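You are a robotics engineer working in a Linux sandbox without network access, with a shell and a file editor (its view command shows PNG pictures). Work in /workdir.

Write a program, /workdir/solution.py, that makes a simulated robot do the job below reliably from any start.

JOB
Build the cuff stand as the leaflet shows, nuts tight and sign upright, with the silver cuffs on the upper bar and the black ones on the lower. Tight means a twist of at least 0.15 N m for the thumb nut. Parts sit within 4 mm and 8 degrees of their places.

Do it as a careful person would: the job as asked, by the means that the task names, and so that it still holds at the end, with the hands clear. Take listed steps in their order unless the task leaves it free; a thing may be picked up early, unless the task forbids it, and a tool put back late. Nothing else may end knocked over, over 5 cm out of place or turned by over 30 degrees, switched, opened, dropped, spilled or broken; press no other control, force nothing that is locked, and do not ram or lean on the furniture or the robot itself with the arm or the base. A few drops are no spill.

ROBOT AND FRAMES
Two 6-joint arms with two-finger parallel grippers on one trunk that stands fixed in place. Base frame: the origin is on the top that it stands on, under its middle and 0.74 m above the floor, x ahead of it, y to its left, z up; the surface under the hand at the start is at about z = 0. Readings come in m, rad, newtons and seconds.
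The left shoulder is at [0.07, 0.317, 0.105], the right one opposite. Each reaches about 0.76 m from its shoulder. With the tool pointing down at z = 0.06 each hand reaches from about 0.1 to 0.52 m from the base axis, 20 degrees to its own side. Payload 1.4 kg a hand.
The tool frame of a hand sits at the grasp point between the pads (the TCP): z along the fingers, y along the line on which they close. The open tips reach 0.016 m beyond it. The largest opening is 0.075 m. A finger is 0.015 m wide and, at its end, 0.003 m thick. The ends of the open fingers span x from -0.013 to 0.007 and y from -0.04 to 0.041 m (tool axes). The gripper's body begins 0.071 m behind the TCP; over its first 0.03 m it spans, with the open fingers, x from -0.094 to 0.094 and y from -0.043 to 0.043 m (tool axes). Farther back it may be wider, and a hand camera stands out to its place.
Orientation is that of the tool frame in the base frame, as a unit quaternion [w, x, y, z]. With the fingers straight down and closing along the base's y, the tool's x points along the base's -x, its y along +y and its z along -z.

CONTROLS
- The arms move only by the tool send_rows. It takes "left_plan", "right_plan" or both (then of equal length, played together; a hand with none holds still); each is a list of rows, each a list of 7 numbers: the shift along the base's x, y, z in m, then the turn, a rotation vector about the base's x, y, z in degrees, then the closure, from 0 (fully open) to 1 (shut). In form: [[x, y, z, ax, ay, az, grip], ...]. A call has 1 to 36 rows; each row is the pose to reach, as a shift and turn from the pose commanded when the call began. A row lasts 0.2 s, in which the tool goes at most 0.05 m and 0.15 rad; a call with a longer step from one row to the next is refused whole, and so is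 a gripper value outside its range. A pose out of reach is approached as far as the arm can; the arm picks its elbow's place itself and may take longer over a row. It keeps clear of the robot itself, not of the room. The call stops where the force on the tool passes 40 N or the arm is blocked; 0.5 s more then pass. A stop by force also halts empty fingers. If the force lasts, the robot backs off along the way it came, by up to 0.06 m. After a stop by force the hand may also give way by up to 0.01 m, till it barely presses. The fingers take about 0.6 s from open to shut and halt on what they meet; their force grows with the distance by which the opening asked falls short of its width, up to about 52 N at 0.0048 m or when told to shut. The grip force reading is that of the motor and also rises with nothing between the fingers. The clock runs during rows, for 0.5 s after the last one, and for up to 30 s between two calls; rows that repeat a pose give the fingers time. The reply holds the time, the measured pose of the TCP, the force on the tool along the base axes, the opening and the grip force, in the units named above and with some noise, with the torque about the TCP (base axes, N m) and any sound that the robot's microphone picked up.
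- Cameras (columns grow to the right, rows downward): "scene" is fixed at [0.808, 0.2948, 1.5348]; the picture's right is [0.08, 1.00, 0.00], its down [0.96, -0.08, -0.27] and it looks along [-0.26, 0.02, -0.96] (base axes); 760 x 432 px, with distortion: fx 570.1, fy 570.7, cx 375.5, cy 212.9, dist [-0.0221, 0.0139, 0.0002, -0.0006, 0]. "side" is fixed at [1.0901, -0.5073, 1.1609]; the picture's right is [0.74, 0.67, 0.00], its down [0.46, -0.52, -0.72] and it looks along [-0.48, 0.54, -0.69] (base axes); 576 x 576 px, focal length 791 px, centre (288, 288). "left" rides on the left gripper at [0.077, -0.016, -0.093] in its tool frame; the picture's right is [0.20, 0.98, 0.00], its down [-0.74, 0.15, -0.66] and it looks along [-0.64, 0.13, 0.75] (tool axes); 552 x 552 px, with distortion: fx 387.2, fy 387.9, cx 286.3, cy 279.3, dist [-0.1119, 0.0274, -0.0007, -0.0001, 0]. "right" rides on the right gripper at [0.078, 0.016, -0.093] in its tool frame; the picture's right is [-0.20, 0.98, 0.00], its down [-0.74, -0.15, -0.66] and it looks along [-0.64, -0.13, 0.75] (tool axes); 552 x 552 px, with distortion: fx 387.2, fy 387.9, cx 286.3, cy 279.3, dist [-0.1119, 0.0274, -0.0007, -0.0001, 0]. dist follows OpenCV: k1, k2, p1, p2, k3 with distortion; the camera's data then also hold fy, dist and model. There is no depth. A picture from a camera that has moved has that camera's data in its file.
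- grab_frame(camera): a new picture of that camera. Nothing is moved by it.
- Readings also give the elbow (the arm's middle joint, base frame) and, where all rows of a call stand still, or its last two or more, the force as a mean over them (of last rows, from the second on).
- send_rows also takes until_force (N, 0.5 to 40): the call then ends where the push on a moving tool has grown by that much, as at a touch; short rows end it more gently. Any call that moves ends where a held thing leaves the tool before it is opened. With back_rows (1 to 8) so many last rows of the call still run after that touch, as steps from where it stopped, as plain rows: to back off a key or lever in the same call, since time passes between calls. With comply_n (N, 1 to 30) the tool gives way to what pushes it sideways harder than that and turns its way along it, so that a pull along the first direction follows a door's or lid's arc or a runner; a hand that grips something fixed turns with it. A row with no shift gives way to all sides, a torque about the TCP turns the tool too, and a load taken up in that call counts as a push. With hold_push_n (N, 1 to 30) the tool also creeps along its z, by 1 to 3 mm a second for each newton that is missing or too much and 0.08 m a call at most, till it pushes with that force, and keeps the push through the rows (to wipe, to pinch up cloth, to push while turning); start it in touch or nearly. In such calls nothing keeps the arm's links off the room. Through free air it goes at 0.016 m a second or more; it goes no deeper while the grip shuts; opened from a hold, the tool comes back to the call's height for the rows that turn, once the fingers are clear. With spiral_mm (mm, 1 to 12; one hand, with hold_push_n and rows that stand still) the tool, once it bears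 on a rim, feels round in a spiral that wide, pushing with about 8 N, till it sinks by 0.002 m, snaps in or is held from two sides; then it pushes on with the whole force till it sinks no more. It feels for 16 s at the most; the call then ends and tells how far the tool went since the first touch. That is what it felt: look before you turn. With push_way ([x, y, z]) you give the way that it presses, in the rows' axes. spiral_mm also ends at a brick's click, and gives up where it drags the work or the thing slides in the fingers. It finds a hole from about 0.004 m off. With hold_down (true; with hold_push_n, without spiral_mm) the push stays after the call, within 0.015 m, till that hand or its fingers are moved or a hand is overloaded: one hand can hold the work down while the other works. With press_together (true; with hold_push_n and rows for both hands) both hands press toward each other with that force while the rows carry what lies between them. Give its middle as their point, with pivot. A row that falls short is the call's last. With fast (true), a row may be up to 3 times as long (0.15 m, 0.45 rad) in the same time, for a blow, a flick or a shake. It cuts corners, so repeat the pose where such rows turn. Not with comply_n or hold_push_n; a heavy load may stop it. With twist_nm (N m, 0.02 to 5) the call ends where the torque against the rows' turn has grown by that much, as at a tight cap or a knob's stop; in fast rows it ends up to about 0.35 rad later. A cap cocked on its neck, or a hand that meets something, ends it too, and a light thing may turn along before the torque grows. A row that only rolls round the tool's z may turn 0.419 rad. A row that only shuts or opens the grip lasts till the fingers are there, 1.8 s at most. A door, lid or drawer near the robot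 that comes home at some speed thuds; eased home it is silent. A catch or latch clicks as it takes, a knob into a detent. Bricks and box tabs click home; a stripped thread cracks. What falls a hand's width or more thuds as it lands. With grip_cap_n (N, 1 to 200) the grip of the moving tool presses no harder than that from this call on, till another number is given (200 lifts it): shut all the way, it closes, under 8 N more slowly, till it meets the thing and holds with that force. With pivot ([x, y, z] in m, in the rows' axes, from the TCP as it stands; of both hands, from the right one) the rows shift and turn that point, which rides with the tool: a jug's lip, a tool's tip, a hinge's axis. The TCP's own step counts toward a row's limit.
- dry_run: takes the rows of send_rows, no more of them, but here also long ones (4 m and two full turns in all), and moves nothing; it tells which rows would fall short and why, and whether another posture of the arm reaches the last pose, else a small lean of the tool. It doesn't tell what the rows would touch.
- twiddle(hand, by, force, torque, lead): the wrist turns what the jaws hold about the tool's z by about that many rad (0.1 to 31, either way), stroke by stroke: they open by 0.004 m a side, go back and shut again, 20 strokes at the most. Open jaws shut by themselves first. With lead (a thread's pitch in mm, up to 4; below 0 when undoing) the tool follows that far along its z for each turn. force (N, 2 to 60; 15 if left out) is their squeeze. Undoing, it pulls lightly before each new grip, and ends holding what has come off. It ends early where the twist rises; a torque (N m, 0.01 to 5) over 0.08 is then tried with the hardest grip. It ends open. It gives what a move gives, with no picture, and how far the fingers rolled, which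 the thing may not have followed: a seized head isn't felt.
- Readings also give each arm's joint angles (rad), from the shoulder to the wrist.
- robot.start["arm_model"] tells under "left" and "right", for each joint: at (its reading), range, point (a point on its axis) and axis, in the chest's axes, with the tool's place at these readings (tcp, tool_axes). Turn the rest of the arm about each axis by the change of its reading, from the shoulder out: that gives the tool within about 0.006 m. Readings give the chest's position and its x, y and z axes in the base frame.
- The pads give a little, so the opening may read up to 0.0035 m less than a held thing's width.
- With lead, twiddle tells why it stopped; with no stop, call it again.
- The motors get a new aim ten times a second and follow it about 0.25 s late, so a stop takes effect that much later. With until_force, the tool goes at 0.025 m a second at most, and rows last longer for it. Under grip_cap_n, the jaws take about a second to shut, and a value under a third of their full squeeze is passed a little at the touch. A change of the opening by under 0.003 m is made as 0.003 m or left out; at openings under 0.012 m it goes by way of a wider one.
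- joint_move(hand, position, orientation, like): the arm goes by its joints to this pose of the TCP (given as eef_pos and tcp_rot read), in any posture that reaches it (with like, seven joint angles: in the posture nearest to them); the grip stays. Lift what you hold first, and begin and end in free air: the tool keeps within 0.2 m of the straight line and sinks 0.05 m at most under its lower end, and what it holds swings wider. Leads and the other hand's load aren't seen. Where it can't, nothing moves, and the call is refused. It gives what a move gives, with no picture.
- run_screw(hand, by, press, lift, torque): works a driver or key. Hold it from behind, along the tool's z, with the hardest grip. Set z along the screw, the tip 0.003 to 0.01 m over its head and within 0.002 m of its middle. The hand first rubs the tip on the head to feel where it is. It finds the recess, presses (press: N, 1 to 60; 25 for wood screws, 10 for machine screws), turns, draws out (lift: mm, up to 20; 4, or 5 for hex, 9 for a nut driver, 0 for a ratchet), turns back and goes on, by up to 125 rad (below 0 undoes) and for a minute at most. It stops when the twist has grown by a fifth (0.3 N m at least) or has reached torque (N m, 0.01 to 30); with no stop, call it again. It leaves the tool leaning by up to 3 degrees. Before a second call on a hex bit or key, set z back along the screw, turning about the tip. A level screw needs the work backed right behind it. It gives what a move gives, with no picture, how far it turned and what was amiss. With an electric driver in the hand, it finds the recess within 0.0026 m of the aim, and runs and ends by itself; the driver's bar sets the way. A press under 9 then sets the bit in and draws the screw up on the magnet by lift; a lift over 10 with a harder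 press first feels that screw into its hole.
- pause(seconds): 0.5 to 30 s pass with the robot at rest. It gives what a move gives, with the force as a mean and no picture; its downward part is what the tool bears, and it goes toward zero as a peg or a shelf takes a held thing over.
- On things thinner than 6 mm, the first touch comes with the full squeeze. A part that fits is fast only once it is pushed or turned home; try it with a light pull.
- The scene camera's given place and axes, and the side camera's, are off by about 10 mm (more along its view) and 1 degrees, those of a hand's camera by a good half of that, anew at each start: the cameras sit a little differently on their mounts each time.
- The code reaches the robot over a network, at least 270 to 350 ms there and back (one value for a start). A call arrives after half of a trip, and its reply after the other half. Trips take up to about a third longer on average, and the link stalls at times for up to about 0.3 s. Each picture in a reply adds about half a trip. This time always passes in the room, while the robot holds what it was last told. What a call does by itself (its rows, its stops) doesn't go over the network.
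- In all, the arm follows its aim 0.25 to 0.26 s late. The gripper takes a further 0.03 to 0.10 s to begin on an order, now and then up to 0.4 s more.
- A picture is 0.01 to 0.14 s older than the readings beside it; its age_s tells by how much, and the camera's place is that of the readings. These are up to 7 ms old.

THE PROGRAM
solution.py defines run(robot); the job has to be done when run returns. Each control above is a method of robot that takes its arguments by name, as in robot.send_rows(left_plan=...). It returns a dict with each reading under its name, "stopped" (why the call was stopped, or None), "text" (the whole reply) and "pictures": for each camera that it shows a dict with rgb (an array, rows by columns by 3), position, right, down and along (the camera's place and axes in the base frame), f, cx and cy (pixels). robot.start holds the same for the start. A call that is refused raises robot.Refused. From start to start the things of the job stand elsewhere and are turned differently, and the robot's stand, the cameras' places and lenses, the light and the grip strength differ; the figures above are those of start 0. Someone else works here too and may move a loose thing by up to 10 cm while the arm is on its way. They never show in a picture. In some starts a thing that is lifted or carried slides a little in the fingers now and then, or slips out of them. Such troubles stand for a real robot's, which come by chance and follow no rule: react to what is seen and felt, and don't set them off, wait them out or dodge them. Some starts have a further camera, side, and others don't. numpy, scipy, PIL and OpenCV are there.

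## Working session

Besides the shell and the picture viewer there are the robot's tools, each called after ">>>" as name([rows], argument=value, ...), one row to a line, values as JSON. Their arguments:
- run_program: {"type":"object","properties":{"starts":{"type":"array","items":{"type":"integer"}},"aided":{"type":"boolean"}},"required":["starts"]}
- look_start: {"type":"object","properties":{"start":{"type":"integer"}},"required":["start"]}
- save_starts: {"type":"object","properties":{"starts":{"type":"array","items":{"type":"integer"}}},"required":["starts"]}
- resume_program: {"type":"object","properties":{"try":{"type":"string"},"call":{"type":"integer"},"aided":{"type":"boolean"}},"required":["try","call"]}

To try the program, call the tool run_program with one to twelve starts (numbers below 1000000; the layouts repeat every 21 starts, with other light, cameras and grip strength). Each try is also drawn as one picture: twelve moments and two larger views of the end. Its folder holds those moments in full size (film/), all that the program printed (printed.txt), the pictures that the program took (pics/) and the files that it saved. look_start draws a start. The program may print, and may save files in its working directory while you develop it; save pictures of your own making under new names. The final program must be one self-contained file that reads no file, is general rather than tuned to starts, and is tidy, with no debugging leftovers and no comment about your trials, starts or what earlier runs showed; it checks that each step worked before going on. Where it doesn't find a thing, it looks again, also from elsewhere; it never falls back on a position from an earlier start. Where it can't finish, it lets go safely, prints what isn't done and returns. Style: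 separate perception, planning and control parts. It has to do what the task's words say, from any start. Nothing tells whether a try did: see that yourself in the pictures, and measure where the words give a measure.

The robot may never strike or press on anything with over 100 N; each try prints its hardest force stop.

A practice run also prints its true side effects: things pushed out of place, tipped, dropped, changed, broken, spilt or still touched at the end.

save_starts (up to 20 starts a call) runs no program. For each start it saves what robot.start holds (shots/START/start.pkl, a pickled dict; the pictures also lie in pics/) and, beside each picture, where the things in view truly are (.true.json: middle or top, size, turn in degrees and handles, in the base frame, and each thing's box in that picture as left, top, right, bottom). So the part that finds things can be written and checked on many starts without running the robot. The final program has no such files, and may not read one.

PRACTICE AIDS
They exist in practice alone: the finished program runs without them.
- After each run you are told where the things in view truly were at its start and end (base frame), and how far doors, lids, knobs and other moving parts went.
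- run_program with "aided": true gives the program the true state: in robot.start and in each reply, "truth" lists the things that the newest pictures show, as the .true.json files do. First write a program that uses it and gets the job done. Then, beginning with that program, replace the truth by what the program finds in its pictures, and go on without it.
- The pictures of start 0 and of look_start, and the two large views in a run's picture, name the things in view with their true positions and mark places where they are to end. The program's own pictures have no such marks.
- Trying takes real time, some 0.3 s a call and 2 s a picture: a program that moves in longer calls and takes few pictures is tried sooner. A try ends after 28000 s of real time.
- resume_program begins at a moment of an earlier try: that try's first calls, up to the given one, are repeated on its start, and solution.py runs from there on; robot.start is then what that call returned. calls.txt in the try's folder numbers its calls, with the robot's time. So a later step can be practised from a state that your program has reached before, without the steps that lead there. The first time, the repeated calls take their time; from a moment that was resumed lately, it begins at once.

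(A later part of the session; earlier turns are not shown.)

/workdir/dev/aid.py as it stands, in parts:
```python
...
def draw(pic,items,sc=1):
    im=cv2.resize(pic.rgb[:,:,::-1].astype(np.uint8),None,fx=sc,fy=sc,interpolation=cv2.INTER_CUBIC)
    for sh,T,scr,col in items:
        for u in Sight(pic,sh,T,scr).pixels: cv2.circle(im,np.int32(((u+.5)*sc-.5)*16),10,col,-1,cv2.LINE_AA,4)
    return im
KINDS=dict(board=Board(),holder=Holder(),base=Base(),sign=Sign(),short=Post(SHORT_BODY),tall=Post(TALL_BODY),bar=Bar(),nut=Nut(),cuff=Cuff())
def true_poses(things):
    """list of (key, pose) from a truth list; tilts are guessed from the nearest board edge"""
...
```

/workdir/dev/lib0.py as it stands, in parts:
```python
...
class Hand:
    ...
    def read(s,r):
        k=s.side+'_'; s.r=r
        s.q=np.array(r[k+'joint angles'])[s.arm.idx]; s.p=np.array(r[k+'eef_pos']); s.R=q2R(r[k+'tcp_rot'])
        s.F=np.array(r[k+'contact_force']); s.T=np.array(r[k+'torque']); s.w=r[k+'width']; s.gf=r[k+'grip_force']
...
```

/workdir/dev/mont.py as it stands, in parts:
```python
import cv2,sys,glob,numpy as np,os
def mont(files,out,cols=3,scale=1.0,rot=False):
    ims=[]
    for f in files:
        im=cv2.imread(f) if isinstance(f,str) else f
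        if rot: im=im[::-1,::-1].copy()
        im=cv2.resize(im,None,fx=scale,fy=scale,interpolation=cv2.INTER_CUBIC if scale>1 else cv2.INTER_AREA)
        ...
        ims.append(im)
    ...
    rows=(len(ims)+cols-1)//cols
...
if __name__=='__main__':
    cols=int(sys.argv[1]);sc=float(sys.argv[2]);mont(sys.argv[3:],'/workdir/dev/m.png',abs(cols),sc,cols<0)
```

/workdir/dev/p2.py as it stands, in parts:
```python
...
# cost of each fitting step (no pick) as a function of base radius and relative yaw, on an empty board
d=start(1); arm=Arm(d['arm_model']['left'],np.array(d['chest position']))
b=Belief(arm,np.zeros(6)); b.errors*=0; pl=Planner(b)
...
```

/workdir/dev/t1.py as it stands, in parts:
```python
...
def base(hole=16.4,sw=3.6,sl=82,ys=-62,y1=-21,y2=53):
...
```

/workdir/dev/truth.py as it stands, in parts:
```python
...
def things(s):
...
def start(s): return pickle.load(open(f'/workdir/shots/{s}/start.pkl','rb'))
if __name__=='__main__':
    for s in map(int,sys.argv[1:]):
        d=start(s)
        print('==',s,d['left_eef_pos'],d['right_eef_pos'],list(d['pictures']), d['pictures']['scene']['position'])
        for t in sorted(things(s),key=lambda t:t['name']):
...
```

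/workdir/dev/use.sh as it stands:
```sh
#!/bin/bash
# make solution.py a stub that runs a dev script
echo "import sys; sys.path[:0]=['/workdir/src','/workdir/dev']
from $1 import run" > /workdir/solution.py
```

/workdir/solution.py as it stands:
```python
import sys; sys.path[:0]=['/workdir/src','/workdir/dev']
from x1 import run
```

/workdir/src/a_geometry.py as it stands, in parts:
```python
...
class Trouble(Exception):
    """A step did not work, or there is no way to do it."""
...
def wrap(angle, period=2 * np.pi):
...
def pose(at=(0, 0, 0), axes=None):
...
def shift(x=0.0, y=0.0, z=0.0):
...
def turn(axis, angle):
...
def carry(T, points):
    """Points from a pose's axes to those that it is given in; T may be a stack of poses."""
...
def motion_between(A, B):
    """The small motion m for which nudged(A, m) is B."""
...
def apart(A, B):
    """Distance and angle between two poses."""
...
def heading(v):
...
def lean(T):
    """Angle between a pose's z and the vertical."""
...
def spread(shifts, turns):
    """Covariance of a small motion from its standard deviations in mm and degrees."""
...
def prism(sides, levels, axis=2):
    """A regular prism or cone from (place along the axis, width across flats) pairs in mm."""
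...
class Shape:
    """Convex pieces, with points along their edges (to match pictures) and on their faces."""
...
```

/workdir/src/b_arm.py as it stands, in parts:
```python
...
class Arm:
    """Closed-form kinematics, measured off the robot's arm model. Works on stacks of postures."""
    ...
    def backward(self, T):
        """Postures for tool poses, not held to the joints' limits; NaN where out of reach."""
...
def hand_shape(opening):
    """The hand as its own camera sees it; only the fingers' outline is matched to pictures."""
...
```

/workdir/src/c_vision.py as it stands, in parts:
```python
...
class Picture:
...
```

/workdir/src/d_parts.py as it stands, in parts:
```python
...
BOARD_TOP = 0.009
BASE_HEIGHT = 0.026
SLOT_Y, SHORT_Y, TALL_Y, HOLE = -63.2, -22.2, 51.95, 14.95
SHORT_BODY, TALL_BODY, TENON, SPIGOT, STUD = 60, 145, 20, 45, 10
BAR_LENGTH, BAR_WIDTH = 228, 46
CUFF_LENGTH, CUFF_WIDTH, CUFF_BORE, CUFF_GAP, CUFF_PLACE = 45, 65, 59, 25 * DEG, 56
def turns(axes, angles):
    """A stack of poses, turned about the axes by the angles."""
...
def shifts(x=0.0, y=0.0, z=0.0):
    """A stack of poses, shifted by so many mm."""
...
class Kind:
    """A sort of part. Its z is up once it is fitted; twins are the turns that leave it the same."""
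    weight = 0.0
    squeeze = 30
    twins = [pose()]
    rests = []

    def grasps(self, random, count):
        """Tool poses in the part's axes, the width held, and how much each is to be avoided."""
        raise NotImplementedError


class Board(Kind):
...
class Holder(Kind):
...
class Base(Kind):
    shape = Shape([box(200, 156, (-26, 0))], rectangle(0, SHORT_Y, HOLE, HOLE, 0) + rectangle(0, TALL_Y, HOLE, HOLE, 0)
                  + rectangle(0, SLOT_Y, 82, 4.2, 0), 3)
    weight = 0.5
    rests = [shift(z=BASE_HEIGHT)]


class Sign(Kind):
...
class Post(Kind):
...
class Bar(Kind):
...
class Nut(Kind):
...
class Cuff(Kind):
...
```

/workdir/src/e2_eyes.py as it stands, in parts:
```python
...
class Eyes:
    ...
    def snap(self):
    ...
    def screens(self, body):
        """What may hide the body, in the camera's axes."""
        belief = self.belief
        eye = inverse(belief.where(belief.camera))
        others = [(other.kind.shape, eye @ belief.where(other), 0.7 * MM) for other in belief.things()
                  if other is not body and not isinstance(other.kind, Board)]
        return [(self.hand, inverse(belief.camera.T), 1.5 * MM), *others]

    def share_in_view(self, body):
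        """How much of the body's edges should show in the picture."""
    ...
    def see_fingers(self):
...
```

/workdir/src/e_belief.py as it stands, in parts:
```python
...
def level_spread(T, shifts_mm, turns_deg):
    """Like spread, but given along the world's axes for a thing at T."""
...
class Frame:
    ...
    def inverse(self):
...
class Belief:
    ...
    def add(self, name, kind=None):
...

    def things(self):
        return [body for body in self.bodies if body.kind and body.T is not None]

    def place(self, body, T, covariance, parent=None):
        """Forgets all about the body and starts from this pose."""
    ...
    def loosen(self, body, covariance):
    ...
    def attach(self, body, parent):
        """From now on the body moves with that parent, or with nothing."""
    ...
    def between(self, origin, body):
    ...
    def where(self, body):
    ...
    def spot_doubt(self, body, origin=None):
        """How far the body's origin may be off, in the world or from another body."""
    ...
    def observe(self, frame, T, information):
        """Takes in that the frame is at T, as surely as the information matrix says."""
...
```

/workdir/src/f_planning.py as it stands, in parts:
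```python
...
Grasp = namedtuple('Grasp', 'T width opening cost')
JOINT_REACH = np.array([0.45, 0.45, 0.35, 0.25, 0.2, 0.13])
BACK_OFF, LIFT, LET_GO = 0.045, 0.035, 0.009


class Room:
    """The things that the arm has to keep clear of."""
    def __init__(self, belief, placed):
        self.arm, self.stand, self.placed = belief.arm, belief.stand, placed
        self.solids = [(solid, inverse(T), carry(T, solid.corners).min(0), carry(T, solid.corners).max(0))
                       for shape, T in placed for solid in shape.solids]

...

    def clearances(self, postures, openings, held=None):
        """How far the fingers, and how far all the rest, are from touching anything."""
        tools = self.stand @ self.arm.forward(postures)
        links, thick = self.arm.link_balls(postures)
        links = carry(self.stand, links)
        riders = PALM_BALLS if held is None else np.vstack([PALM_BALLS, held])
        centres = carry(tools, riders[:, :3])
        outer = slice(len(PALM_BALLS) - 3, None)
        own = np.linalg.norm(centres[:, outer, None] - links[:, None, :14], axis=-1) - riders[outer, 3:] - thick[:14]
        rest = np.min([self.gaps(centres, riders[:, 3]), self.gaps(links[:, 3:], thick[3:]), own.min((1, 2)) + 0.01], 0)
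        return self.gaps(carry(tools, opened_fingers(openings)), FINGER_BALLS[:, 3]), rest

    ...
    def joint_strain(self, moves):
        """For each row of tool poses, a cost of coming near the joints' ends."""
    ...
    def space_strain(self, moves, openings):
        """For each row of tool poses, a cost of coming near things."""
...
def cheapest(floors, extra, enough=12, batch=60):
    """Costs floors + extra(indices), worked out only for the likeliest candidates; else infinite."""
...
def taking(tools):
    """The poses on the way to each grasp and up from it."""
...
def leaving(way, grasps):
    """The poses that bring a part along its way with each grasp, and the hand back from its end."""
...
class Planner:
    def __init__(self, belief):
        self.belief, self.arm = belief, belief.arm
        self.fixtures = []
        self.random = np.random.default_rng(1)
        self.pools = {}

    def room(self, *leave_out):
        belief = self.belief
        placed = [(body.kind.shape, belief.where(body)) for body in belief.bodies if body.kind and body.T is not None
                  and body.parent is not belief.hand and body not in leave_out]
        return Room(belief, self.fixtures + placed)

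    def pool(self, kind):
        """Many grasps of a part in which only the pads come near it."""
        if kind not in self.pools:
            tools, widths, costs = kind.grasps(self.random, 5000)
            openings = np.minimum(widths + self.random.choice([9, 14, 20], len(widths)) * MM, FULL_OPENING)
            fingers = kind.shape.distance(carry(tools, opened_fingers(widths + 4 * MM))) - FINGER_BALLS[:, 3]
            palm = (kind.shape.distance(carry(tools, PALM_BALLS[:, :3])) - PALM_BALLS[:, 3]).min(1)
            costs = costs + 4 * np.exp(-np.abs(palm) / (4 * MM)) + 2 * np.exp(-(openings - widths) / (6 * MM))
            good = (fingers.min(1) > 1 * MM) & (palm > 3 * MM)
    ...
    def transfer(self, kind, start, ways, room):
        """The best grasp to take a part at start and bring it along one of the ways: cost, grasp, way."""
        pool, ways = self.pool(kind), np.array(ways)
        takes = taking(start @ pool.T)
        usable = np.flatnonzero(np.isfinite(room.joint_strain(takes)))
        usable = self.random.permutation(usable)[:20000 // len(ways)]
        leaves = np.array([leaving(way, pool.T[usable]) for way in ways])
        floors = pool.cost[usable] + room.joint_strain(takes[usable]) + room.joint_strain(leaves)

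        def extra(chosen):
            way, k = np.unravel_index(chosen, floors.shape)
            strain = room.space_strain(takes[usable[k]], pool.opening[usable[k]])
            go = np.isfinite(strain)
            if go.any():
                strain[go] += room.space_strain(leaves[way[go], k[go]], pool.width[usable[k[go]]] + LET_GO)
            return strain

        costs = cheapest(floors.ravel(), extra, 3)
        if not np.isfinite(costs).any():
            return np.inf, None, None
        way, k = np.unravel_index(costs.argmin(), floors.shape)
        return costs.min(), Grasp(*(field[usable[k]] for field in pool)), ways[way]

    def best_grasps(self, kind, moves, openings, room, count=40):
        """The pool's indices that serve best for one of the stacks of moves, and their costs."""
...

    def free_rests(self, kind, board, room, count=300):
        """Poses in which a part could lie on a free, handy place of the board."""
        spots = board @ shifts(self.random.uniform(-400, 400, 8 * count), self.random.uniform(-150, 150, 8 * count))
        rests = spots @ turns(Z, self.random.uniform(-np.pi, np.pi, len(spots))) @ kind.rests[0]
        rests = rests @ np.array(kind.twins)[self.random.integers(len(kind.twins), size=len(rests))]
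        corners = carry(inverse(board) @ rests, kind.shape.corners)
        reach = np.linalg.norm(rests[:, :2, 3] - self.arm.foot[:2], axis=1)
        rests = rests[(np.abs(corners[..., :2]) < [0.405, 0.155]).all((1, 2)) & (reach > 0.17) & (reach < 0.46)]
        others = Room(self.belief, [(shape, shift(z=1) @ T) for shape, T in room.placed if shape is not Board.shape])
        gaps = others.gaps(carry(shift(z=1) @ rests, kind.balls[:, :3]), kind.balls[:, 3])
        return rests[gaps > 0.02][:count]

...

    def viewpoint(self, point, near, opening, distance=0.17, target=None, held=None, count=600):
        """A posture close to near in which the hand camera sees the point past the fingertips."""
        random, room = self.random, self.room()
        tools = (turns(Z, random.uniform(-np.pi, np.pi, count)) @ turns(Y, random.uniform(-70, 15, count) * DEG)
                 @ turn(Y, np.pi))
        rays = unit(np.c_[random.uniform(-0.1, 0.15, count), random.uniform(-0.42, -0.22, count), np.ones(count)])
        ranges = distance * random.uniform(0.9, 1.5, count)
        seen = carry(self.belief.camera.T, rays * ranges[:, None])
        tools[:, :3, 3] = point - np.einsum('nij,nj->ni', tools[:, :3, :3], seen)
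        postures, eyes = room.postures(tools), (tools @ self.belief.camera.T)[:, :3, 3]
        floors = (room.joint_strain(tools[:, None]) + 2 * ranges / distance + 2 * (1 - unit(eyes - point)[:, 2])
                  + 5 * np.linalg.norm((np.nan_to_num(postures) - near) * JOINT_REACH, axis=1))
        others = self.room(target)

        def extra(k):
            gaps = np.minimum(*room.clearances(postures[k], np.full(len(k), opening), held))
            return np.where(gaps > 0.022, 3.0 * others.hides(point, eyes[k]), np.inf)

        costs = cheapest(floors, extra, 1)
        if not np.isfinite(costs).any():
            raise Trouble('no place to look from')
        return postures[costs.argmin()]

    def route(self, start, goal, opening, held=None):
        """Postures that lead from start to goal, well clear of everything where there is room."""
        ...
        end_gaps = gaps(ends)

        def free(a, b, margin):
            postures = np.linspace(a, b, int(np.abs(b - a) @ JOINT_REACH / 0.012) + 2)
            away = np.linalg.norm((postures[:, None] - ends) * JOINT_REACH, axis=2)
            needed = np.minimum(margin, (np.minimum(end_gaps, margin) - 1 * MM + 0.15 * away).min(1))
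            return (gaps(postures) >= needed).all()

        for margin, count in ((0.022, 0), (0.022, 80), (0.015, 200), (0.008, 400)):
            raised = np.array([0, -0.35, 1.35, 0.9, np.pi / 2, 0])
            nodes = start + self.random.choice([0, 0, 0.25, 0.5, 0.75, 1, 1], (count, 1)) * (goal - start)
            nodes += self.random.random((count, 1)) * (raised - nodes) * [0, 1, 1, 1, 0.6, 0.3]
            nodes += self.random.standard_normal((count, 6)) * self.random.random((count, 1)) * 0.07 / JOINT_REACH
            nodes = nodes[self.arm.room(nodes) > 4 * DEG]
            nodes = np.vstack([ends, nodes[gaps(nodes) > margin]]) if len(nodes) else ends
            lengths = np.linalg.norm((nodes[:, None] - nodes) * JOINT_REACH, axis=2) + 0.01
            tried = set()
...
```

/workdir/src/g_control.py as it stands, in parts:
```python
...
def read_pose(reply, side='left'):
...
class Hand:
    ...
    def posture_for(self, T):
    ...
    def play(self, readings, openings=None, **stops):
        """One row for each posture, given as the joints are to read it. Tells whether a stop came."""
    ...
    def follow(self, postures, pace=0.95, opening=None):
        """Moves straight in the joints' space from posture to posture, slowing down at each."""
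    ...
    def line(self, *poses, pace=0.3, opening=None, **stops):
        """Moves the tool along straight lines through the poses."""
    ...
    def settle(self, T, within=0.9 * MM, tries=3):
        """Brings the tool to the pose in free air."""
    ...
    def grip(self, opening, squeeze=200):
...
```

```bash
cd /workdir; python3 - <<'E'
s=open('src/d_parts.py').read()
s=s.replace('''    squeeze = 30
    twins = [pose()]''','''    squeeze = 30
    blur = spread(0.15, 0.1)
    twins = [pose()]''')
s=s.replace('''    weight = 0.5
    rests = [shift(z=BASE_HEIGHT)]
''','''    balls = np.array([(x, y, -24, 2) for x in np.linspace(-98, 98, 13) for y in np.linspace(-76, 76, 10)]) * MM
    weight, squeeze = 0.45, 200
    blur = spread(0.1, 0.03)
    rests = [shift(z=BASE_HEIGHT)]
    hole_grasps = [shift(y=(SHORT_Y + TALL_Y) / 2 * MM) @ turn(Z, side) @ turn(Y, 142 * DEG) @ shift(x=-0.006, z=-0.015)
                   for side in (0, np.pi)]
''')
s=s.replace("SLOT_Y, SHORT_Y, TALL_Y, HOLE = -63.2, -22.2, 51.95, 14.95","SLOT_Y, SLOT_DEPTH, SHORT_Y, TALL_Y, HOLE = -63.2, 10, -22.2, 51.95, 14.95")
s+='''

BOARD, HOLDER, BASE, SIGN, BAR, NUT = Board(), Holder(), Base(), Sign(), Bar(), Nut()
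SHORT_POST, TALL_POST, SILVER_CUFF, BLACK_CUFF = Post(SHORT_BODY), Post(TALL_BODY), Cuff(), Cuff()

Step = namedtuple('Step', 'name kind seat way')


def from_above(travel, y=0.0, z=0.0):
    """A way down onto a place: well over it, just before the parts meet, half on, home."""
    return shifts(y=y, z=z + np.array([travel + 14, travel + 3, travel / 2, 0]))


def from_end(side):
    """A cuff's way along a bar: off its end, just before it, half on, at its place, hanging."""
    clear = (BAR_LENGTH + CUFF_LENGTH) / 2
    return shifts(x=side * np.array([clear + 20, clear + 6, clear - 40, CUFF_PLACE, CUFF_PLACE]),
                  z=np.array([0, 0, 0, 0, (BAR_WIDTH - CUFF_BORE) / 2]))


LEAFLET = [
    Step('sign', SIGN, 'base', from_above(SLOT_DEPTH, SLOT_Y, 22.5 - SLOT_DEPTH)),
    Step('short post', SHORT_POST, 'base', from_above(TENON, SHORT_Y)),
    Step('tall post', TALL_POST, 'base', from_above(TENON, TALL_Y)),
    Step('lower bar', BAR, 'short post', from_above(SPIGOT + STUD, z=SHORT_BODY + BAR_WIDTH / 2)),
    Step('upper bar', BAR, 'tall post', from_above(SPIGOT + STUD, z=TALL_BODY + BAR_WIDTH / 2)),
    Step('lower nut', NUT, 'short post', from_above(STUD - 1, z=SHORT_BODY + BAR_WIDTH + 6)),
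    Step('upper nut', NUT, 'tall post', from_above(STUD - 1, z=TALL_BODY + BAR_WIDTH + 6)),
    Step('first silver cuff', SILVER_CUFF, 'upper bar', from_end(1)),
    Step('second silver cuff', SILVER_CUFF, 'upper bar', from_end(-1)),
    Step('first black cuff', BLACK_CUFF, 'lower bar', from_end(1)),
    Step('second black cuff', BLACK_CUFF, 'lower bar', from_end(-1)),
]
'''
open('src/d_parts.py','w').write(s)

s=open('src/f_planning.py').read()
a=s.index("    def free_rests("); b=s.index("    def viewpoint(")
new='''    def free_rests(self, kind, room, count=250):
        """Poses in which a part could lie on a free, handy place of the board."""
        board, tries = self.belief.where(self.belief['board']), 25 * count
        spots = board @ shifts(self.random.uniform(-400, 400, tries), self.random.uniform(-150, 150, tries))
        rests = spots @ turns(Z, self.random.uniform(-np.pi, np.pi, tries)) @ kind.rests[0]
        corners = carry(inverse(board) @ rests, kind.shape.corners)
        reach = np.linalg.norm(rests[:, :2, 3] - self.arm.foot[:2], axis=1)
        rests = rests[(np.abs(corners[..., :2]) < [0.405, 0.155]).all((1, 2)) & (reach > 0.17) & (reach < 0.46)]
        return rests[room.side_gaps(kind, rests) > 0.018][:count]

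    def from_rest(self, kind, indices, costs):
        """For these grasps of the pool, the twins with which they come from above at a part that lies."""
        twins = np.array(kind.twins)
        which, twin = np.nonzero((kind.rests[0] @ twins @ self.pool(kind).T[indices, None])[..., 2, 2] < -0.5)
        keep = self.random.permutation(len(which))[:120]
        return indices[which[keep]], twins[twin[keep]], costs[which[keep]]

    def regrasp(self, kind, start, ways, room):
        """A plan that lays a part down where it can be taken anew for one of the ways."""
        pool, rests = self.pool(kind), self.free_rests(kind, room)
        ways = np.array(ways)[self.random.permutation(len(ways))[:6]]
        sides = [self.from_rest(kind, *self.best_grasps(kind, moves, openings, room, 80)) for moves, openings in (
            (taking(start @ pool.T)[None], pool.opening),
            (np.array([leaving(way, pool.T) for way in ways]), pool.width + LET_GO))]
        best = NO_PLAN
        if not (len(rests) and all(len(indices) for indices, _, _ in sides)):
            return best
        moves = [taking(rests[:, None] @ twins @ pool.T[indices]) for indices, twins, _ in sides]
        floors = [costs + room.joint_strain(move) for (_, _, costs), move in zip(sides, moves)]
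        for k in np.argsort(floors[0].min(1) + floors[1].min(1))[:40]:
            first, last = (cheapest(floor[k], lambda i: room.space_strain(move[k, i], pool.opening[indices[i]]), 1, 20)
                           for (indices, _, _), move, floor in zip(sides, moves, floors))
            if first.min() + last.min() < best.cost:
                index, twin, _ = (field[first.argmin()] for field in sides[0])
                way = np.array([shift(z=LIFT) @ rests[k] @ twin, rests[k] @ twin])
                best = Plan(first.min() + last.min(), Grasp(*(field[index] for field in pool)), way)
        return best

    def stand_strain(self, base):
        """Builds the stand in thought on a base at that pose: how hard the hardest steps would be."""
        places, costs = {'base': base}, []
        placed = self.room(*(body for body in self.belief.things() if body.kind not in (BOARD, HOLDER))).placed
        placed.append((BASE.shape, base))
        for step in LEAFLET:
            way, pool = places[step.seat] @ step.way, self.pool(step.kind)
            if step.kind not in (SIGN, NUT):
                moves = np.array([leaving(way @ twin, pool.T) for twin in step.kind.twins])
                found = self.best_grasps(step.kind, moves, pool.width + LET_GO, Room(self.belief, placed), 20)[1]
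                costs.append(found[-1] if len(found) == 20 else 10)
            places[step.name] = way[-1]
            placed.append((step.kind.shape, way[-1]))
        return np.linalg.norm(costs)

    def base_move(self, count=6000):
        """A plan that brings the base to where the stand can be built with ease, slot toward the arm."""
        belief, random = self.belief, self.random
        start, board = belief.where(belief['base']), belief.where(belief['board'])
        room, foot = self.room(belief['base']), belief.foot.T[:3, 3]
        bearing, reach = random.uniform(-55, 35, count) * DEG, random.uniform(0.23, 0.36, count)
        skew = random.choice([-1, 1], count) * random.uniform(20, 68, count) * DEG
        goals = turns(Z, bearing + skew - np.pi / 2)
        goals[:, :3, 3] = np.c_[foot[:2] + reach[:, None] * np.c_[np.cos(bearing), np.sin(bearing)],
                                np.full(count, BOARD_TOP + BASE_HEIGHT)]
        over = (np.abs(carry(inverse(board) @ goals, BASE.shape.corners)[..., :2]) - [0.42, 0.17]).max((1, 2))
        gaps = room.side_gaps(BASE, goals)
        costs = (((np.abs(skew) - 48 * DEG) / (18 * DEG)) ** 2 + ((reach - 0.3) / 0.05) ** 2 + np.maximum(over, 0) / 0.02
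                 + np.linalg.norm(goals[:, :2, 3] - start[:2, 3], axis=1) / 0.15 + 3 * np.exp(-np.abs(gaps) / 0.015))
        order = [k for k in np.argsort(costs) if gaps[k] > 0.008 and over[k] < 0.04]
        plans = []
        for k in order[:400]:
            if any(apart(goals[k], plan.way[-1])[0] < 0.03 and apart(goals[k], plan.way[-1])[1] < 0.2 for plan in plans):
                continue
            plan = self.base_carry(start, goals[k], room)
            if plan.grasp:
                plans.append(plan._replace(cost=plan.cost + costs[k] + self.stand_strain(goals[k])))
                if len(plans) == 4:
                    break
        return min(plans, key=lambda plan: plan.cost, default=NO_PLAN)

    def base_carry(self, start, goal, room):
        """The lowest way for the base, held with a fingertip in each of its holes."""
        best, shares = NO_PLAN, np.linspace(0, 1, 17)
        twist = wrap(heading(goal[:3, 0]) - heading(start[:3, 0]))
        for angle in (twist, twist - np.copysign(2 * np.pi, twist)):
            path = turns(Z, heading(start[:3, 0]) + shares * angle)
            path[:, :3, 3] = goal[:3, 3] + (1 - shares[:, None]) * (start[:3, 3] - goal[:3, 3]) * [1, 1, 0]
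            for grasp in BASE.hole_grasps:
                for lift in (0.015, 0.03, 0.065, 0.08):
                    way = np.array([start, *(shift(z=lift) @ path), goal])
                    tools = np.array([shift(z=0.03) @ start, *way, shift(z=0.03) @ goal])[None] @ grasp
                    cost = room.joint_strain(tools)[0] + lift / 0.03
                    if cost < best.cost and room.gaps(carry(way[1:-1], BASE.balls[:, :3]), BASE.balls[:, 3]).min() > 0.01:
                        cost += room.space_strain(tools, [HOLE_OPENING])[0]
                        if cost < best.cost:
                            best = Plan(cost, Grasp(grasp, HOLE_GRIP, HOLE_OPENING, 0), way)
        return best

    def nut_stroke(self, nut):
        """The widest swing of the tool about a nut's axis: its poses, in the nut's axes, clockwise."""
        room, centre, best = self.room(nut), self.belief.where(nut), []
        centre = pose(centre[:3, 3])
        swing = turns(Z, np.arange(360, -360, -6) * DEG)
        for tilt in (0, 15, 25, 32, 38, 44):
            tools = swing @ shift(z=0.003) @ turn(Y, (180 - tilt) * DEG) @ shift(x=0.0003, z=-0.01)
            good = room.joint_strain((centre @ tools)[:, None]) < 1
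            good[good] = room.space_strain((centre @ tools[good])[:, None], np.full(good.sum(), 0.036)) < 2
            ends = np.flatnonzero(np.diff(np.r_[0, good, 0])).reshape(-1, 2)
            for first, last in ends:
                if min(last - first, 24) > len(best) + 2:
                    spare = max(last - first - 24, 0) // 2
                    best = tools[first + spare:last - spare]
        if len(best) < 5:
            raise Trouble('no room to turn the nut')
        return best

'''
s=s[:a]+new+s[b:]
s=s.replace('''BACK_OFF, LIFT, LET_GO = 0.045, 0.035, 0.009
''','''BACK_OFF, LIFT, LET_GO = 0.045, 0.035, 0.009
HOLE_OPENING, HOLE_GRIP = 0.069, (TALL_Y - SHORT_Y - HOLE) * MM
''').replace('''JOINT_REACH =''','''Plan = namedtuple('Plan', 'cost grasp way')
NO_PLAN = Plan(np.inf, None, None)
JOINT_REACH =''')
s=s.replace("        self.arm, self.stand, self.placed = belief.arm, belief.stand, placed","        self.belief, self.arm, self.stand, self.placed = belief, belief.arm, belief.stand, placed")
s=s.replace('''    def clearances(''','''    def side_gaps(self, kind, poses):
        """For a part lying at each pose, its least distance from the things around it."""
        raised = Room(self.belief, [(shape, shift(z=1) @ T) for shape, T in self.placed if shape is not BOARD.shape])
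        return raised.gaps(carry(shift(z=1) @ poses, kind.balls[:, :3]), kind.balls[:, 3])

    def clearances(''')
s=s.replace('''        placed = [(body.kind.shape, belief.where(body)) for body in belief.bodies if body.kind and body.T is not None
                  and body.parent is not belief.hand and body not in leave_out]''','''        placed = [(body.kind.shape, belief.where(body)) for body in belief.things()
                  if body.parent is not belief.hand and body not in leave_out]''')
s=s.replace("The best grasp to take a part at start and bring it along one of the ways: cost, grasp, way.","The best plan to take a part at start and bring it along one of the ways.")
s=s.replace("            return np.inf, None, None\n        way, k","            return NO_PLAN\n        way, k").replace("return costs.min(), Grasp(*(field[usable[k]] for field in pool)), ways[way]","return Plan(costs.min(), Grasp(*(field[usable[k]] for field in pool)), ways[way])")
s=s.replace('''        self.pools = {}
''','''        self.pools = {}

    def keep_out(self, board, other_hand):
        """The leaflet's corner behind the board, the trunk, the arm's own foot and the other arm."""
        corners = carry(board, BOARD.shape.corners)
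        rear, middle = corners[:, 0].min(), corners[:, 1].mean()
        self.fixtures = [
            (Shape([box((-200, 0), 600, (0, 300))], spacing=500), shift(rear - 0.01, middle + 0.34) @ turn(Y, -27 * DEG)),
            (Shape([prism(12, [(0, 100), (90, 100)]), prism(12, [(0, 50), (900, 50)])], spacing=500), pose()),
            (Shape([box((-40, 45), 204, (0, 8)), prism(12, [(0, 100), (60, 100)])], spacing=500), pose(self.arm.foot)),
            (Shape([box((-110, 400), 150, (-300, 130))], spacing=500), other_hand)]

    def margin(self):
        """The clearance to keep on the way, which is wider as long as the arm's errors are unknown."""
        return 0.018 + 1.5 * self.belief.spot_doubt(self.belief.hand, self.belief['base'])
''')
s=s.replace("return np.where(gaps > 0.022, 3.0","return np.where(gaps > min(margin, 0.039), 3.0").replace("        others = self.room(target)\n","        others, margin = self.room(target), self.margin()\n")
s=s.replace("for margin, count in ((0.022, 0), (0.022, 80), (0.015, 200), (0.008, 400)):","wide = min(self.margin(), 0.039)\n        for margin, count in ((wide, 0), (wide, 80), (0.7 * wide, 200), (0.4 * wide, 400)):")
open('src/f_planning.py','w').write(s)
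s=open('src/e_belief.py').read()
s=s.replace('''    def things(self):''','''    def __getitem__(self, name):
        return next(body for body in self.bodies if body.name == name)

    def things(self):''')
open('src/e_belief.py','w').write(s)
s=open('src/e2_eyes.py').read()
s=s.replace("not isinstance(other.kind, Board)","other.kind is not BOARD")
open('src/e2_eyes.py','w').write(s)
s=open('dev/aid.py').read()
a=s.index("KINDS=");b=s.index("\n",a)
s=s[:a]+"KINDS=dict(board=BOARD,holder=HOLDER,base=BASE,sign=SIGN,short=SHORT_POST,tall=TALL_POST,bar=BAR,nut=NUT,silver=SILVER_CUFF,black=BLACK_CUFF)"+s[b:]
open('dev/aid.py','w').write(s)
E
cat > dev/p1.py <<'E'
from aid import *
from truth import things,start
def layout(s):
    ts=things(s)
    for k in (s+21,):
        if k<40: ts+=[t for t in things(k) if not any(np.linalg.norm(np.subtract(t['centre'],o['centre']))<.004 and t['name']==o['name'] for o in ts)]
    L=true_poses(ts); D=dict(L)
    if 'holder' not in D and 'sign' in D: L.append(('holder',D['sign']@shift(z=-.0275)))
    if 'board' not in D and 'sign' in D: L.append(('board',shift(*(D['sign'][:2,3]-[.095,.07]),.009)@turn(Z,np.pi/2)))
    return L
def world(s):
    d=start(1); arm=Arm(d['arm_model']['left'],np.array(d['chest position']))
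    b=Belief(arm,np.zeros(6)); b.errors*=0; b.P*=1e-4; pl=Planner(b)
    for k,T in layout(s): b.place(b.add(k,KINDS[k]),T,spread(1,1))
    pl.keep_out(b['board'].T,read_pose(d,'right')); return b,pl
if __name__=='__main__':
  pools={}
  for s in map(int,sys.argv[1:]):
    b,pl=world(s); pl.pools=pools; t0=time.time(); base=b['base']
    o='now %.1f'%pl.stand_strain(base.T); p=pl.base_move()
    if not p.grasp: print(s,o,'NO BASE MOVE'); continue
    W=p.way[-1]; v=W[:3,3]-b.arm.foot
    o+=' base %.1f (%.1f) lift %.0f move %.0f r %.2f rel %.0f %.0fs|'%(p.cost,pl.stand_strain(W),(p.way[1][2,3]-W[2,3])*1000,apart(W,base.T)[0]*1000,np.linalg.norm(v[:2]),wrap(heading(W[:3,1])-heading(v))/DEG,time.time()-t0); base.T=W
    places={'base':W}; done=[]
    for step in LEAFLET:
        way=places[step.seat]@step.way; places[step.name]=way[-1]; ways=[way@t for t in step.kind.twins]
        c=[(pl.transfer(step.kind,x.T,ways,pl.room(x)).cost,i,x) for i,x in enumerate(b.things()) if x.kind is step.kind and x not in done]
        if not c: continue
        cost,_,body=min(c); o+=' %s %.1f'%(body.name,cost)
        if cost>4 and step.kind.rests: o+='/%.1f'%pl.regrasp(step.kind,body.T,ways,pl.room(body)).cost
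        body.T=way[-1]; done.append(body)
        if step.kind is NUT: st=pl.nut_stroke(body); o+='[%d@%.0f]'%(6*len(st)-6,180-lean(st[0])/DEG)
    print(s,o,'%.0fs'%(time.time()-t0),flush=True)
E
(python3 dev/p1.py 0 1 2 3 4 5 6 7 8 9 10 > /tmp/a.txt 2>&1 &  python3 dev/p1.py 11 12 13 14 15 16 17 18 19 20 > /tmp/b.txt 2>&1; wait); cat /tmp/a.txt /tmp/b.txt
```

```text
0 now 20.3 NO BASE MOVE
1 now 17.6 base 8.2 (3.9) lift 65 move 23 r 0.31 rel 59 22s| sign 0.4 short inf/2.2 tall inf/2.8 bar 0.3 bar 3.2 nut 1.2[102@32] nut inf/inf[96@32] silver inf/2.5 silver inf/4.9 black 0.8 black 1.8 36s
2 now 5.3 base 5.0 (3.5) lift 15 move 102 r 0.30 rel 48 15s| sign 0.2 short inf/2.1 tall inf/2.8 bar 0.3 bar inf/2.4 nut 1.0[108@32] nut 1.3[96@32] silver 1.7 silver 0.9 black inf/1.6 black inf/1.8 34s
3 now 22.6 base 7.9 (4.0) lift 30 move 20 r 0.26 rel 32 21s| sign 0.3 short inf/2.1 tall inf/3.1 bar 0.7 bar 3.1 nut 1.1[126@32] nut inf/inf[96@32] silver 0.7 silver 0.8 black 1.9 black inf/4.1 33s
4 now 20.1 base 9.1 (3.9) lift 65 move 39 r 0.25 rel 35 13s| sign 0.2 short inf/2.1 tall inf/2.5 bar 1.0 bar 2.7 nut 1.4[126@32] nut 3.9[90@32] silver 0.7 silver 1.5 black 0.6 black 0.9 19s
5 now 20.3 NO BASE MOVE
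6 now 24.8 NO BASE MOVE
7 now 11.0 base 6.9 (3.9) lift 15 move 44 r 0.24 rel -44 10s| sign 0.2 short inf/1.8 tall inf/1.7 bar 0.4 bar 2.8 nut 1.3[108@32] nut inf/5.3[96@32] silver 1.1 silver 1.0 black 1.2 black 0.8 19s
8 now 17.6 base 7.6 (3.8) lift 15 move 98 r 0.26 rel -39 12s| sign 0.2 short inf/2.1 tall inf/2.6 bar 0.4 bar 2.8 nut 1.0[120@32] nut 1.4[96@32] silver 1.6 silver 1.8 black 1.6 black 1.2 20s
9 now 22.6 base 6.8 (3.9) lift 30 move 30 r 0.27 rel 37 20s| sign 0.2 short inf/2.2 tall inf/2.6 bar 0.4 bar 3.2 nut inf/inf[120@32] nut inf/inf[96@32] silver 0.7 silver 1.4 black 0.7 black inf/1.6 37s
10 now 24.7 base 22.6 (14.5) lift 30 move 55 r 0.23 rel 67 10s| sign 0.2 short inf/2.5 tall inf/1.6 bar 0.3 bar 1.9 nut 1.1[84@0] nut inf/5.5[90@32] silver 1.8 silver inf/4.7 black 0.8 black inf/inf 22s
11 now 10.4 base 7.0 (4.3) lift 15 move 13 r 0.27 rel 53 17s| sign 0.2 short inf/2.1 tall inf/2.5 bar 0.4 bar 3.0 nut 1.0[108@32] nut 1.7[96@32] silver 0.8 silver inf/2.6 black 0.6 black inf/1.4 32s
12 now 22.6 base 7.4 (4.9) lift 30 move 20 r 0.26 rel 45 21s| sign 0.3 short inf/3.8 tall inf/3.8 bar 0.3 bar 2.8 nut 1.7[108@32] nut 2.6[96@32] silver 0.8 silver 1.0 black 1.1 black inf/2.8 29s
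13 now 14.9 base 5.7 (4.0) lift 15 move 19 r 0.31 rel 46 18s| sign 0.4 short inf/2.0 tall inf/2.4 bar 0.6 bar 2.5 nut 1.5[120@32] nut 3.4[96@32] silver 0.8 silver inf/3.4 black 0.7 black 0.9 27s
14 now 17.6 base 6.1 (3.8) lift 30 move 29 r 0.32 rel 51 22s| sign 0.6 short inf/1.8 tall inf/2.5 bar 0.3 bar 2.0 nut 1.0[108@32] nut 1.7[90@32] silver inf/1.4 silver 2.6 black 0.6 black inf/inf 36s
15 now 17.7 base 7.9 (4.1) lift 65 move 32 r 0.28 rel 42 24s| sign 0.2 short inf/2.0 tall inf/2.4 bar 0.3 bar 2.1 nut 1.9[114@32] nut inf/4.1[96@32] silver 0.6 silver 3.0 black 0.7 black inf/2.0 40s
16 now 17.7 base 6.6 (3.2) lift 30 move 89 r 0.30 rel 59 17s| sign 0.3 short inf/3.1 tall inf/3.0 bar 0.3 bar 1.8 nut 1.6[102@32] nut 5.0/3.5[96@32] silver 0.7 silver 1.3 black 1.3 black 1.1 29s
17 now 22.6 base 6.3 (3.9) lift 30 move 28 r 0.27 rel 47 25s| sign 0.4 short inf/3.5 tall inf/6.4 bar 0.3 bar 2.9 nut 1.3[114@32] nut inf/3.9[96@32] silver 1.0 silver 1.2 black 0.7 black 1.9 36s
18 now 22.6 base 7.2 (3.1) lift 65 move 55 r 0.29 rel 61 22s| sign 0.2 short inf/2.7 tall inf/2.7 bar 0.3 bar 1.7 nut 1.1[90@0] nut inf/3.1[96@32] silver 1.6 silver 1.7 black 0.5 black inf/1.5 38s
19 now 22.6 base 7.1 (3.1) lift 65 move 67 r 0.29 rel 61 18s| sign 0.2 short inf/3.4 tall inf/2.7 bar 0.4 bar 1.8 nut 1.6[90@0] nut 3.2[96@32] silver 0.8 silver 0.6 black 0.9 black inf/1.5 31s
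20 now 17.6 base 6.1 (3.5) lift 15 move 34 r 0.27 rel -59 15s| sign 0.2 short inf/2.1 tall inf/2.4 bar 0.3 bar 1.5 nut 1.1[102@0] nut 1.9[90@32] silver 1.0 silver inf/1.6 black 0.7 black 2.1 27s
```

```bash
cd /workdir
cat > src/h_skills.py <<'E'
from g_control import *  # dev


# ----------------------------------------------------------------------------------------------
# Control: the skills, each of which looks before it acts and checks afterwards
# ----------------------------------------------------------------------------------------------

class Worker:
    def __init__(self, robot):
        arm = Arm(robot.start['arm_model']['left'], np.array(robot.start['chest position']))
        self.belief = Belief(arm, arm.backward(read_pose(robot.start)))
        self.eyes, self.planner = Eyes(robot, self.belief), Planner(self.belief)
        self.hand = Hand(robot, self.belief)
        self.held = None

    def held_balls(self):
        if self.held:
            return np.c_[carry(self.held.T, self.held.kind.balls[:, :3]), self.held.kind.balls[:, 3]]

    def travel(self, posture, opening=None):
        if np.isnan(posture).any():
            raise Trouble('a pose is out of reach')
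        widest = max(self.belief.opening, opening or 0)
        self.hand.trim *= 0
        self.hand.follow(self.planner.route(self.hand.posture, posture, widest, self.held_balls()), opening=opening)

    def look(self, *bodies):
        """Takes a picture; tells for each body whether it shows where it is believed to be."""
        belief, eyes = self.belief, self.eyes
        eyes.snap()
        if not self.held and belief.opening > 0.03:
            eyes.see_fingers()
        if belief['base'] not in bodies and eyes.share_in_view(belief['base']) > 0.15:
            eyes.see(belief['base'])
        return [eyes.see(body) for body in bodies]

    def look_at(self, body, distance=0.17):
        point = carry(self.belief.where(body), body.kind.shape.corners.mean(0))
        self.travel(self.planner.viewpoint(point, self.hand.posture, self.belief.opening, distance, body, self.held_balls()))
        return self.look(body)[0]

    def take(self, body, grasp):
        """Grips a part, lifts it a little, and sees how it sits in the fingers."""
        belief, hand = self.belief, self.hand
        self.travel(hand.posture_for(belief.where(body) @ grasp.T @ shift(z=-BACK_OFF)), grasp.opening)
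        if not self.look(body)[0]:
            raise Trouble(f'the {body.name} is not where it was')
        hand.settle(belief.where(body) @ grasp.T @ shift(z=-0.02), 1.5 * MM, 1)
        hand.line(belief.where(body) @ grasp.T)
        hand.grip(0, body.kind.squeeze)
        if not -0.005 < belief.opening - grasp.width < 0.002:
            raise Trouble(f'the fingers did not close on the {body.name}')
        self.hold(body, grasp)
        hand.line(shift(z=LIFT) @ hand.wanted)
        self.check_hold()

    def hold(self, body, grasp):
        """The part now rides with the hand; closing has brought it square between the pads."""
        belief = self.belief
        belief.attach(body, belief.hand)
        self.held, belief.load = body, body.kind.weight
        belief.loosen(body, spread(2, 3))
        frame = belief.between(belief.hand, body) @ grasp.T
        belief.observe(frame, pose(), np.linalg.inv(spread((50, 0.4, 50), (1.5, 50, 1.5))))

    def check_hold(self):
        """Looks how the held part sits, allowing for a slide."""
        self.belief.loosen(self.held, spread(0.5, 0.7))
        if self.look(self.held)[0]:
            return
        self.belief.loosen(self.held, spread(4, 6))
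        if not self.eyes.see(self.held):
            raise Trouble(f'the {self.held.name} does not show in the fingers')

    def tool_for(self, T):
        """The tool's pose that puts the held part at T."""
        return T @ inverse(self.held.T)

    def let_go(self, seat=None):
        """Opens the fingers a little and backs them away."""
        belief, hand, body = self.belief, self.hand, self.held
        belief.load = 0.0
        hand.grip(min(belief.opening + LET_GO + 0.002, FULL_OPENING))
        belief.attach(body, seat)
        belief.loosen(body, spread(1, 2))
        self.held = None
        hand.line(hand.wanted @ shift(z=-0.035))

    def set_down(self, way):
        self.travel(self.hand.posture_for(self.tool_for(way[0])))
        self.check_hold()
        self.hand.settle(self.tool_for(shift(z=0.005) @ way[-1]), 1.5 * MM, 1)
        self.hand.line(self.tool_for(shift(z=-0.001) @ way[-1]))
        self.let_go()

    def carry_base(self, plan):
        belief, hand, base = self.belief, self.hand, self.belief['base']
        self.travel(hand.posture_for(shift(z=0.03) @ base.T @ plan.grasp.T), plan.grasp.opening)
        for _ in range(4):
            if not self.look(base)[0]:
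                raise Trouble('the base is not where it was')
            hand.settle(shift(z=0.004) @ base.T @ plan.grasp.T)
            self.look(base)
            hand.line(shift(z=-0.008) @ base.T @ plan.grasp.T)
            sunk = -(hand.T @ inverse(plan.grasp.T) - base.T)[2, 3]
            print('sunk', sunk)  # dev
            hand.grip(0, BASE.squeeze)
            if abs(belief.opening - plan.grasp.width) < 0.003:
                break
            hand.line(shift(z=0.02) @ base.T @ plan.grasp.T, opening=plan.grasp.opening)
        else:
            raise Trouble('the fingertips did not get into the holes of the base')
        belief.attach(base, belief.hand)
        self.held, belief.load = base, BASE.weight
        hand.line(self.tool_for(plan.way[1]))
        hand.line(*map(self.tool_for, plan.way[2:-1]), pace=0.5)
        hand.line(self.tool_for(shift(z=0.001) @ plan.way[-1]))
        belief.load = 0.0
        hand.line(self.tool_for(plan.way[-1]), opening=plan.grasp.opening)
        self.held = None
        belief.place(base, plan.way[-1], spread((4, 4, 0.3), (0.2, 0.2, 3)))
        hand.line(shift(z=0.04) @ hand.wanted)
        if not self.look(base)[0]:
            raise Trouble('the base is not where it was put')

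    def shortfall(self, seat, place):
        """How far the held part is from a place on the seat, in the seat's axes."""
        return (inverse(self.belief.where(seat)) @ self.belief.where(self.held) - place)[:3, 3]

    def insert(self, seat, way):
        """Lowers the held part into or over its seat; the soft wrist lets the chamfers guide it."""
        belief, hand = self.belief, self.hand
        above, near, _, home = way

        def tool(place, lower=0.0):
            return self.tool_for(belief.where(seat) @ shift(z=-lower) @ place)

        self.travel(hand.posture_for(tool(above)))
        for attempt in range(6):
            self.check_hold()
            self.eyes.see(seat)
            hand.settle(tool(near))
            self.check_hold()
            self.eyes.see(seat)
            print('near', self.shortfall(seat, near) * 1000)  # dev
            hand.line(tool(near, 0.011), pace=0.1)
            short = self.shortfall(seat, shift(z=-0.011) @ near)
            print('entered', short * 1000)  # dev
            if short[2] < 0.003:
                hand.line(tool(home, 0.003), pace=0.2)
                print('home', self.shortfall(seat, home) * 1000)  # dev
                self.check_hold()
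                print('home', self.shortfall(seat, home) * 1000)  # dev
                if self.shortfall(seat, home)[2] < 0.002:
                    hand.line(tool(home, 0.001))
                    return
            hand.line(tool(near, -0.004))
        raise Trouble(f'the {self.held.name} does not go in')
E
cat > src/i_job.py <<'E'
from h_skills import *  # dev


# ----------------------------------------------------------------------------------------------
# The job
# ----------------------------------------------------------------------------------------------

class Job(Worker):
    def __init__(self, robot):
        super().__init__(robot)
        self.done = []

    def survey(self):
        belief, hand = self.belief, self.hand
        T = hand.T
        hand.line(shift(max(0.3 - T[0, 3], 0), 0, 0.16 - T[2, 3]) @ T, pace=0.6)
        self.look_at(belief['base'], 0.24)
        waiting = [body for body in belief.things() if body.kind is not BOARD]
        while waiting:
            body = min(waiting, key=lambda body: apart(belief.where(body), hand.T)[0])
            self.look_at(body, 0.22)
            waiting.remove(body)
            waiting = [other for other in waiting if not (self.eyes.share_in_view(other) > 0.8 and self.eyes.see(other))]

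    def place_base(self):
        plan = self.planner.base_move()
        if not plan.grasp:
            raise Trouble('no way to turn the base')
        self.carry_base(plan)

    def fetch(self, step):
        """Takes up a part for the step, in a grasp that serves it; gives the way in the seat's axes."""
        belief, planner = self.belief, self.planner
        for _ in range(4):
            seat = belief.where(belief[step.seat])
            ways = [seat @ step.way @ twin for twin in step.kind.twins]
            loose = [body for body in belief.things() if body.kind is step.kind and body.parent is None]
            plan, body = min(((planner.transfer(step.kind, body.T, ways, planner.room(body)), body) for body in loose),
                             key=lambda pair: pair[0].cost)
            print('direct', plan.cost)  # dev
            if plan.cost > 4 and step.kind.rests:
                detour, other = min(((planner.regrasp(step.kind, body.T, ways, planner.room(body)), body) for body in loose),
                                    key=lambda pair: pair[0].cost)
                print('detour', detour.cost)  # dev
                if detour.cost + 2 < plan.cost:
                    self.take(other, detour.grasp)
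                    self.set_down(detour.way)
                    self.look(other)
                    continue
            if not plan.grasp:
                raise Trouble(f'no way to take the {step.name}')
            self.take(body, plan.grasp)
            return inverse(seat) @ plan.way
        raise Trouble(f'no way to take the {step.name}')

    def fit(self, step):
        belief, seat = self.belief, self.belief[step.seat]
        way = self.fetch(step)
        body = self.held
        self.insert(seat, way)
        self.let_go(seat)
        belief.place(body, step.way[-1], spread(1.5, 2), seat)
        body.name = step.name
        self.look(body)
        print('fitted', motion_between(step.way[-1], body.T) * np.repeat([1000, 57.3], 3))  # dev
E
cat > dev/drv.py <<'E'
"""dev only: runs the job with checkpoints and overlays"""
from aid import *
from i_job import *
import glob,traceback
class Counter:
    def __init__(s,robot,n=0): s.r=robot; s.n=n; s.start=robot.start; s.Refused=robot.Refused; s.truth=[]; s.time=robot.start.get('time',0)
    def __getattr__(s,name):
        def f(**k):
            s.n+=1; out=getattr(s.r,name)(**k); s.last=name; s.time=out.get('time',s.time)
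            if out.get('truth'): s.truth=out['truth']
            return out
        return f
NAMES={v:k for k,v in KINDS.items()}
def save(job,robot,tag):
    job.hand.play([job.hand.target]); b=job.belief; h=job.hand
    idx=lambda x:None if x is None else -1 if x is b.hand else b.bodies.index(x)
    st=dict(tag=tag,n=robot.n,time=h.reply['time'],pos=h.reply['left_eef_pos'],model=robot.start['arm_model'],errors=b.errors,P=b.P,load=b.load,
        bodies=[(x.name,NAMES.get(x.kind),x.T,idx(x.parent)) for x in b.bodies],hand=(h.aim,h.target,h.trim,h.asked_opening,h.squeeze),held=idx(job.held),done=job.done,posture=b.posture)
    pickle.dump(st,open('ck_%04d.pkl'%robot.n,'wb')); print('== CHECKPOINT',tag,'call',robot.n,'t',st['time'],flush=True)
def load(raw):
    t=raw.start['time']
    for f in sorted(glob.glob('/workdir/runs/*/ck_*.pkl'))[::-1]:
        st=pickle.load(open(f,'rb'))
        if abs(st['time']-t)<3 and np.abs(np.subtract(st['pos'],raw.start['left_eef_pos'])).max()<.0006: break
    else: raise SystemExit('no checkpoint for t=%s'%t)
    print('resumed',f,st['tag']); robot=Counter(raw,st['n']); robot.start=dict(raw.start,arm_model=st['model']); job=Job(robot); b=job.belief; h=job.hand
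    for name,k,T,p in st['bodies'][len(b.bodies):]: b.add(name,KINDS.get(k))
    get=lambda i:None if i is None else b.hand if i<0 else b.bodies[i]
    for x,(name,k,T,p) in zip(b.bodies,st['bodies']): x.name,x.T,x.parent=name,T,get(p)
    b.errors,b.P,b.load,b.posture=st['errors'],st['P'],st['load'],st['posture']; h.aim,h.target,h.trim,h.asked_opening,h.squeeze=st['hand']; job.held=get(st['held']); job.done=st['done']
    job.planner.keep_out(b['board'].T,read_pose(raw.start,'right'))
    return robot,job
def overlays(job,robot):
    eyes=job.eyes; b=job.belief; snap=eyes.snap; see=eyes.see; cur={}
    def snap2():
        snap(); cur.update(n=robot.n,items={}); print('    PIC',robot.n)
    def see2(body,*a,**k):
        r=see(body,*a,**k); cur['items'][body]=r
        rec=[(x.name,NAMES[x.kind],b.between(b.camera,x).T,cur['items'].get(x)) for x in b.things()]
        pickle.dump(dict(things=rec,opening=b.opening,camera=b.camera.T,world=b.where(b.camera),truth=robot.truth),open('v_%03d.pkl'%cur['n'],'wb')); return r
    eyes.snap=snap2; eyes.see=see2
def begin(raw):
    if raw.start.get('time',0)>1: robot,job=load(raw)
    else:
        robot=Counter(raw); job=Job(robot); b=job.belief
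        from p1 import layout
        s=int(os.getcwd().split('start')[-1])%21
        for k,T in layout(s):
            flat=T[2,2]>.999 or k in('short','tall')
            b.place(b.add(k,KINDS[k]),T,level_spread(T,(3,3,.3 if flat else 3),(.2,.2,2) if flat else 8))
        job.planner.keep_out(b['board'].T,read_pose(raw.start,'right'))
    overlays(job,robot); return robot,job
def steps(job,robot,todo):
    for name,f in todo:
        if name in job.done: continue
        print('==== STEP',name,flush=True); f(); job.done.append(name); save(job,robot,name)
E
cat > dev/x3.py <<'E'
from drv import *
def run(raw):
    robot,job=begin(raw)
    try: steps(job,robot,[('survey',job.survey),('base',job.place_base)]+[(s.name,lambda s=s:job.fit(s)) for s in LEAFLET[:5]])
    except Trouble: traceback.print_exc(file=sys.stdout)
E
cat > dev/ov.py <<'E'
"""python3 dev/ov.py run cols scale calls... : overlays of the belief on a run's pictures -> dev/m.png"""
from aid import *
from mont import mont
import glob
def rundir(n): return glob.glob('/workdir/runs/%03d_*'%int(n))[0]
def picture(run,n,cam='left'):
    d=rundir(run); fs=sorted(glob.glob(f'{d}/pics/*_{cam}.json')); vs=sorted(glob.glob(f'{d}/v_*.pkl'))
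    f=f'{d}/pics/{n:03d}_{cam}.json'
    if not os.path.exists(f) or os.path.exists(f'{d}/offset'): f=f'{d}/pics/{n-int(open(d+"/offset").read()):03d}_{cam}.json'
    j=json.load(open(f)); j['rgb']=cv2.imread(f[:-4]+'png')[:,:,::-1]; return Picture(j)
def view(run,n):
    v=pickle.load(open(f'{rundir(run)}/v_{n:03d}.pkl','rb')); hs=hand_shape(v['opening'])[0]
    v['screens']=lambda i:[(hs,inverse(v['camera']),.0015)]+[(KINDS[k].shape,T,.0007) for j,(_,k,T,_) in enumerate(v['things']) if j!=i and k!='board']
    return v
if __name__=='__main__':
    run,cols,sc=sys.argv[1],int(sys.argv[2]),float(sys.argv[3]); ims=[]
    for n in map(int,sys.argv[4:]):
        v=view(run,n); im=draw(picture(run,n),[(KINDS[k].shape,T,v['screens'](i),{True:(0,255,0),False:(0,0,255),None:(255,200,0)}[None if r is None else bool(r)]) for i,(_,k,T,r) in enumerate(v['things']) if k!='board'],sc)
        cv2.putText(im,str(n),(4,14),0,.5,(0,255,255),1); ims.append(im)
    mont(ims,'/workdir/dev/m.png',cols)
E
dev/use.sh x3; cat runs/006_start0/pics/003_left.json
```

```text
{"position": [0.1514, 0.2761, 0.2541], "right": [-0.1996, 0.9799, -0.0033], "down": [0.7396, 0.1529, 0.6555], "along": [0.6428, 0.1284, -0.7552], "f": 387.2, "cx": 286.3, "cy": 279.3, "fy": 387.9, "dist": [-0.1119, 0.0274, -0.0007, -0.0001, 0], "model": "radial", "age_s": 0.02}
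```

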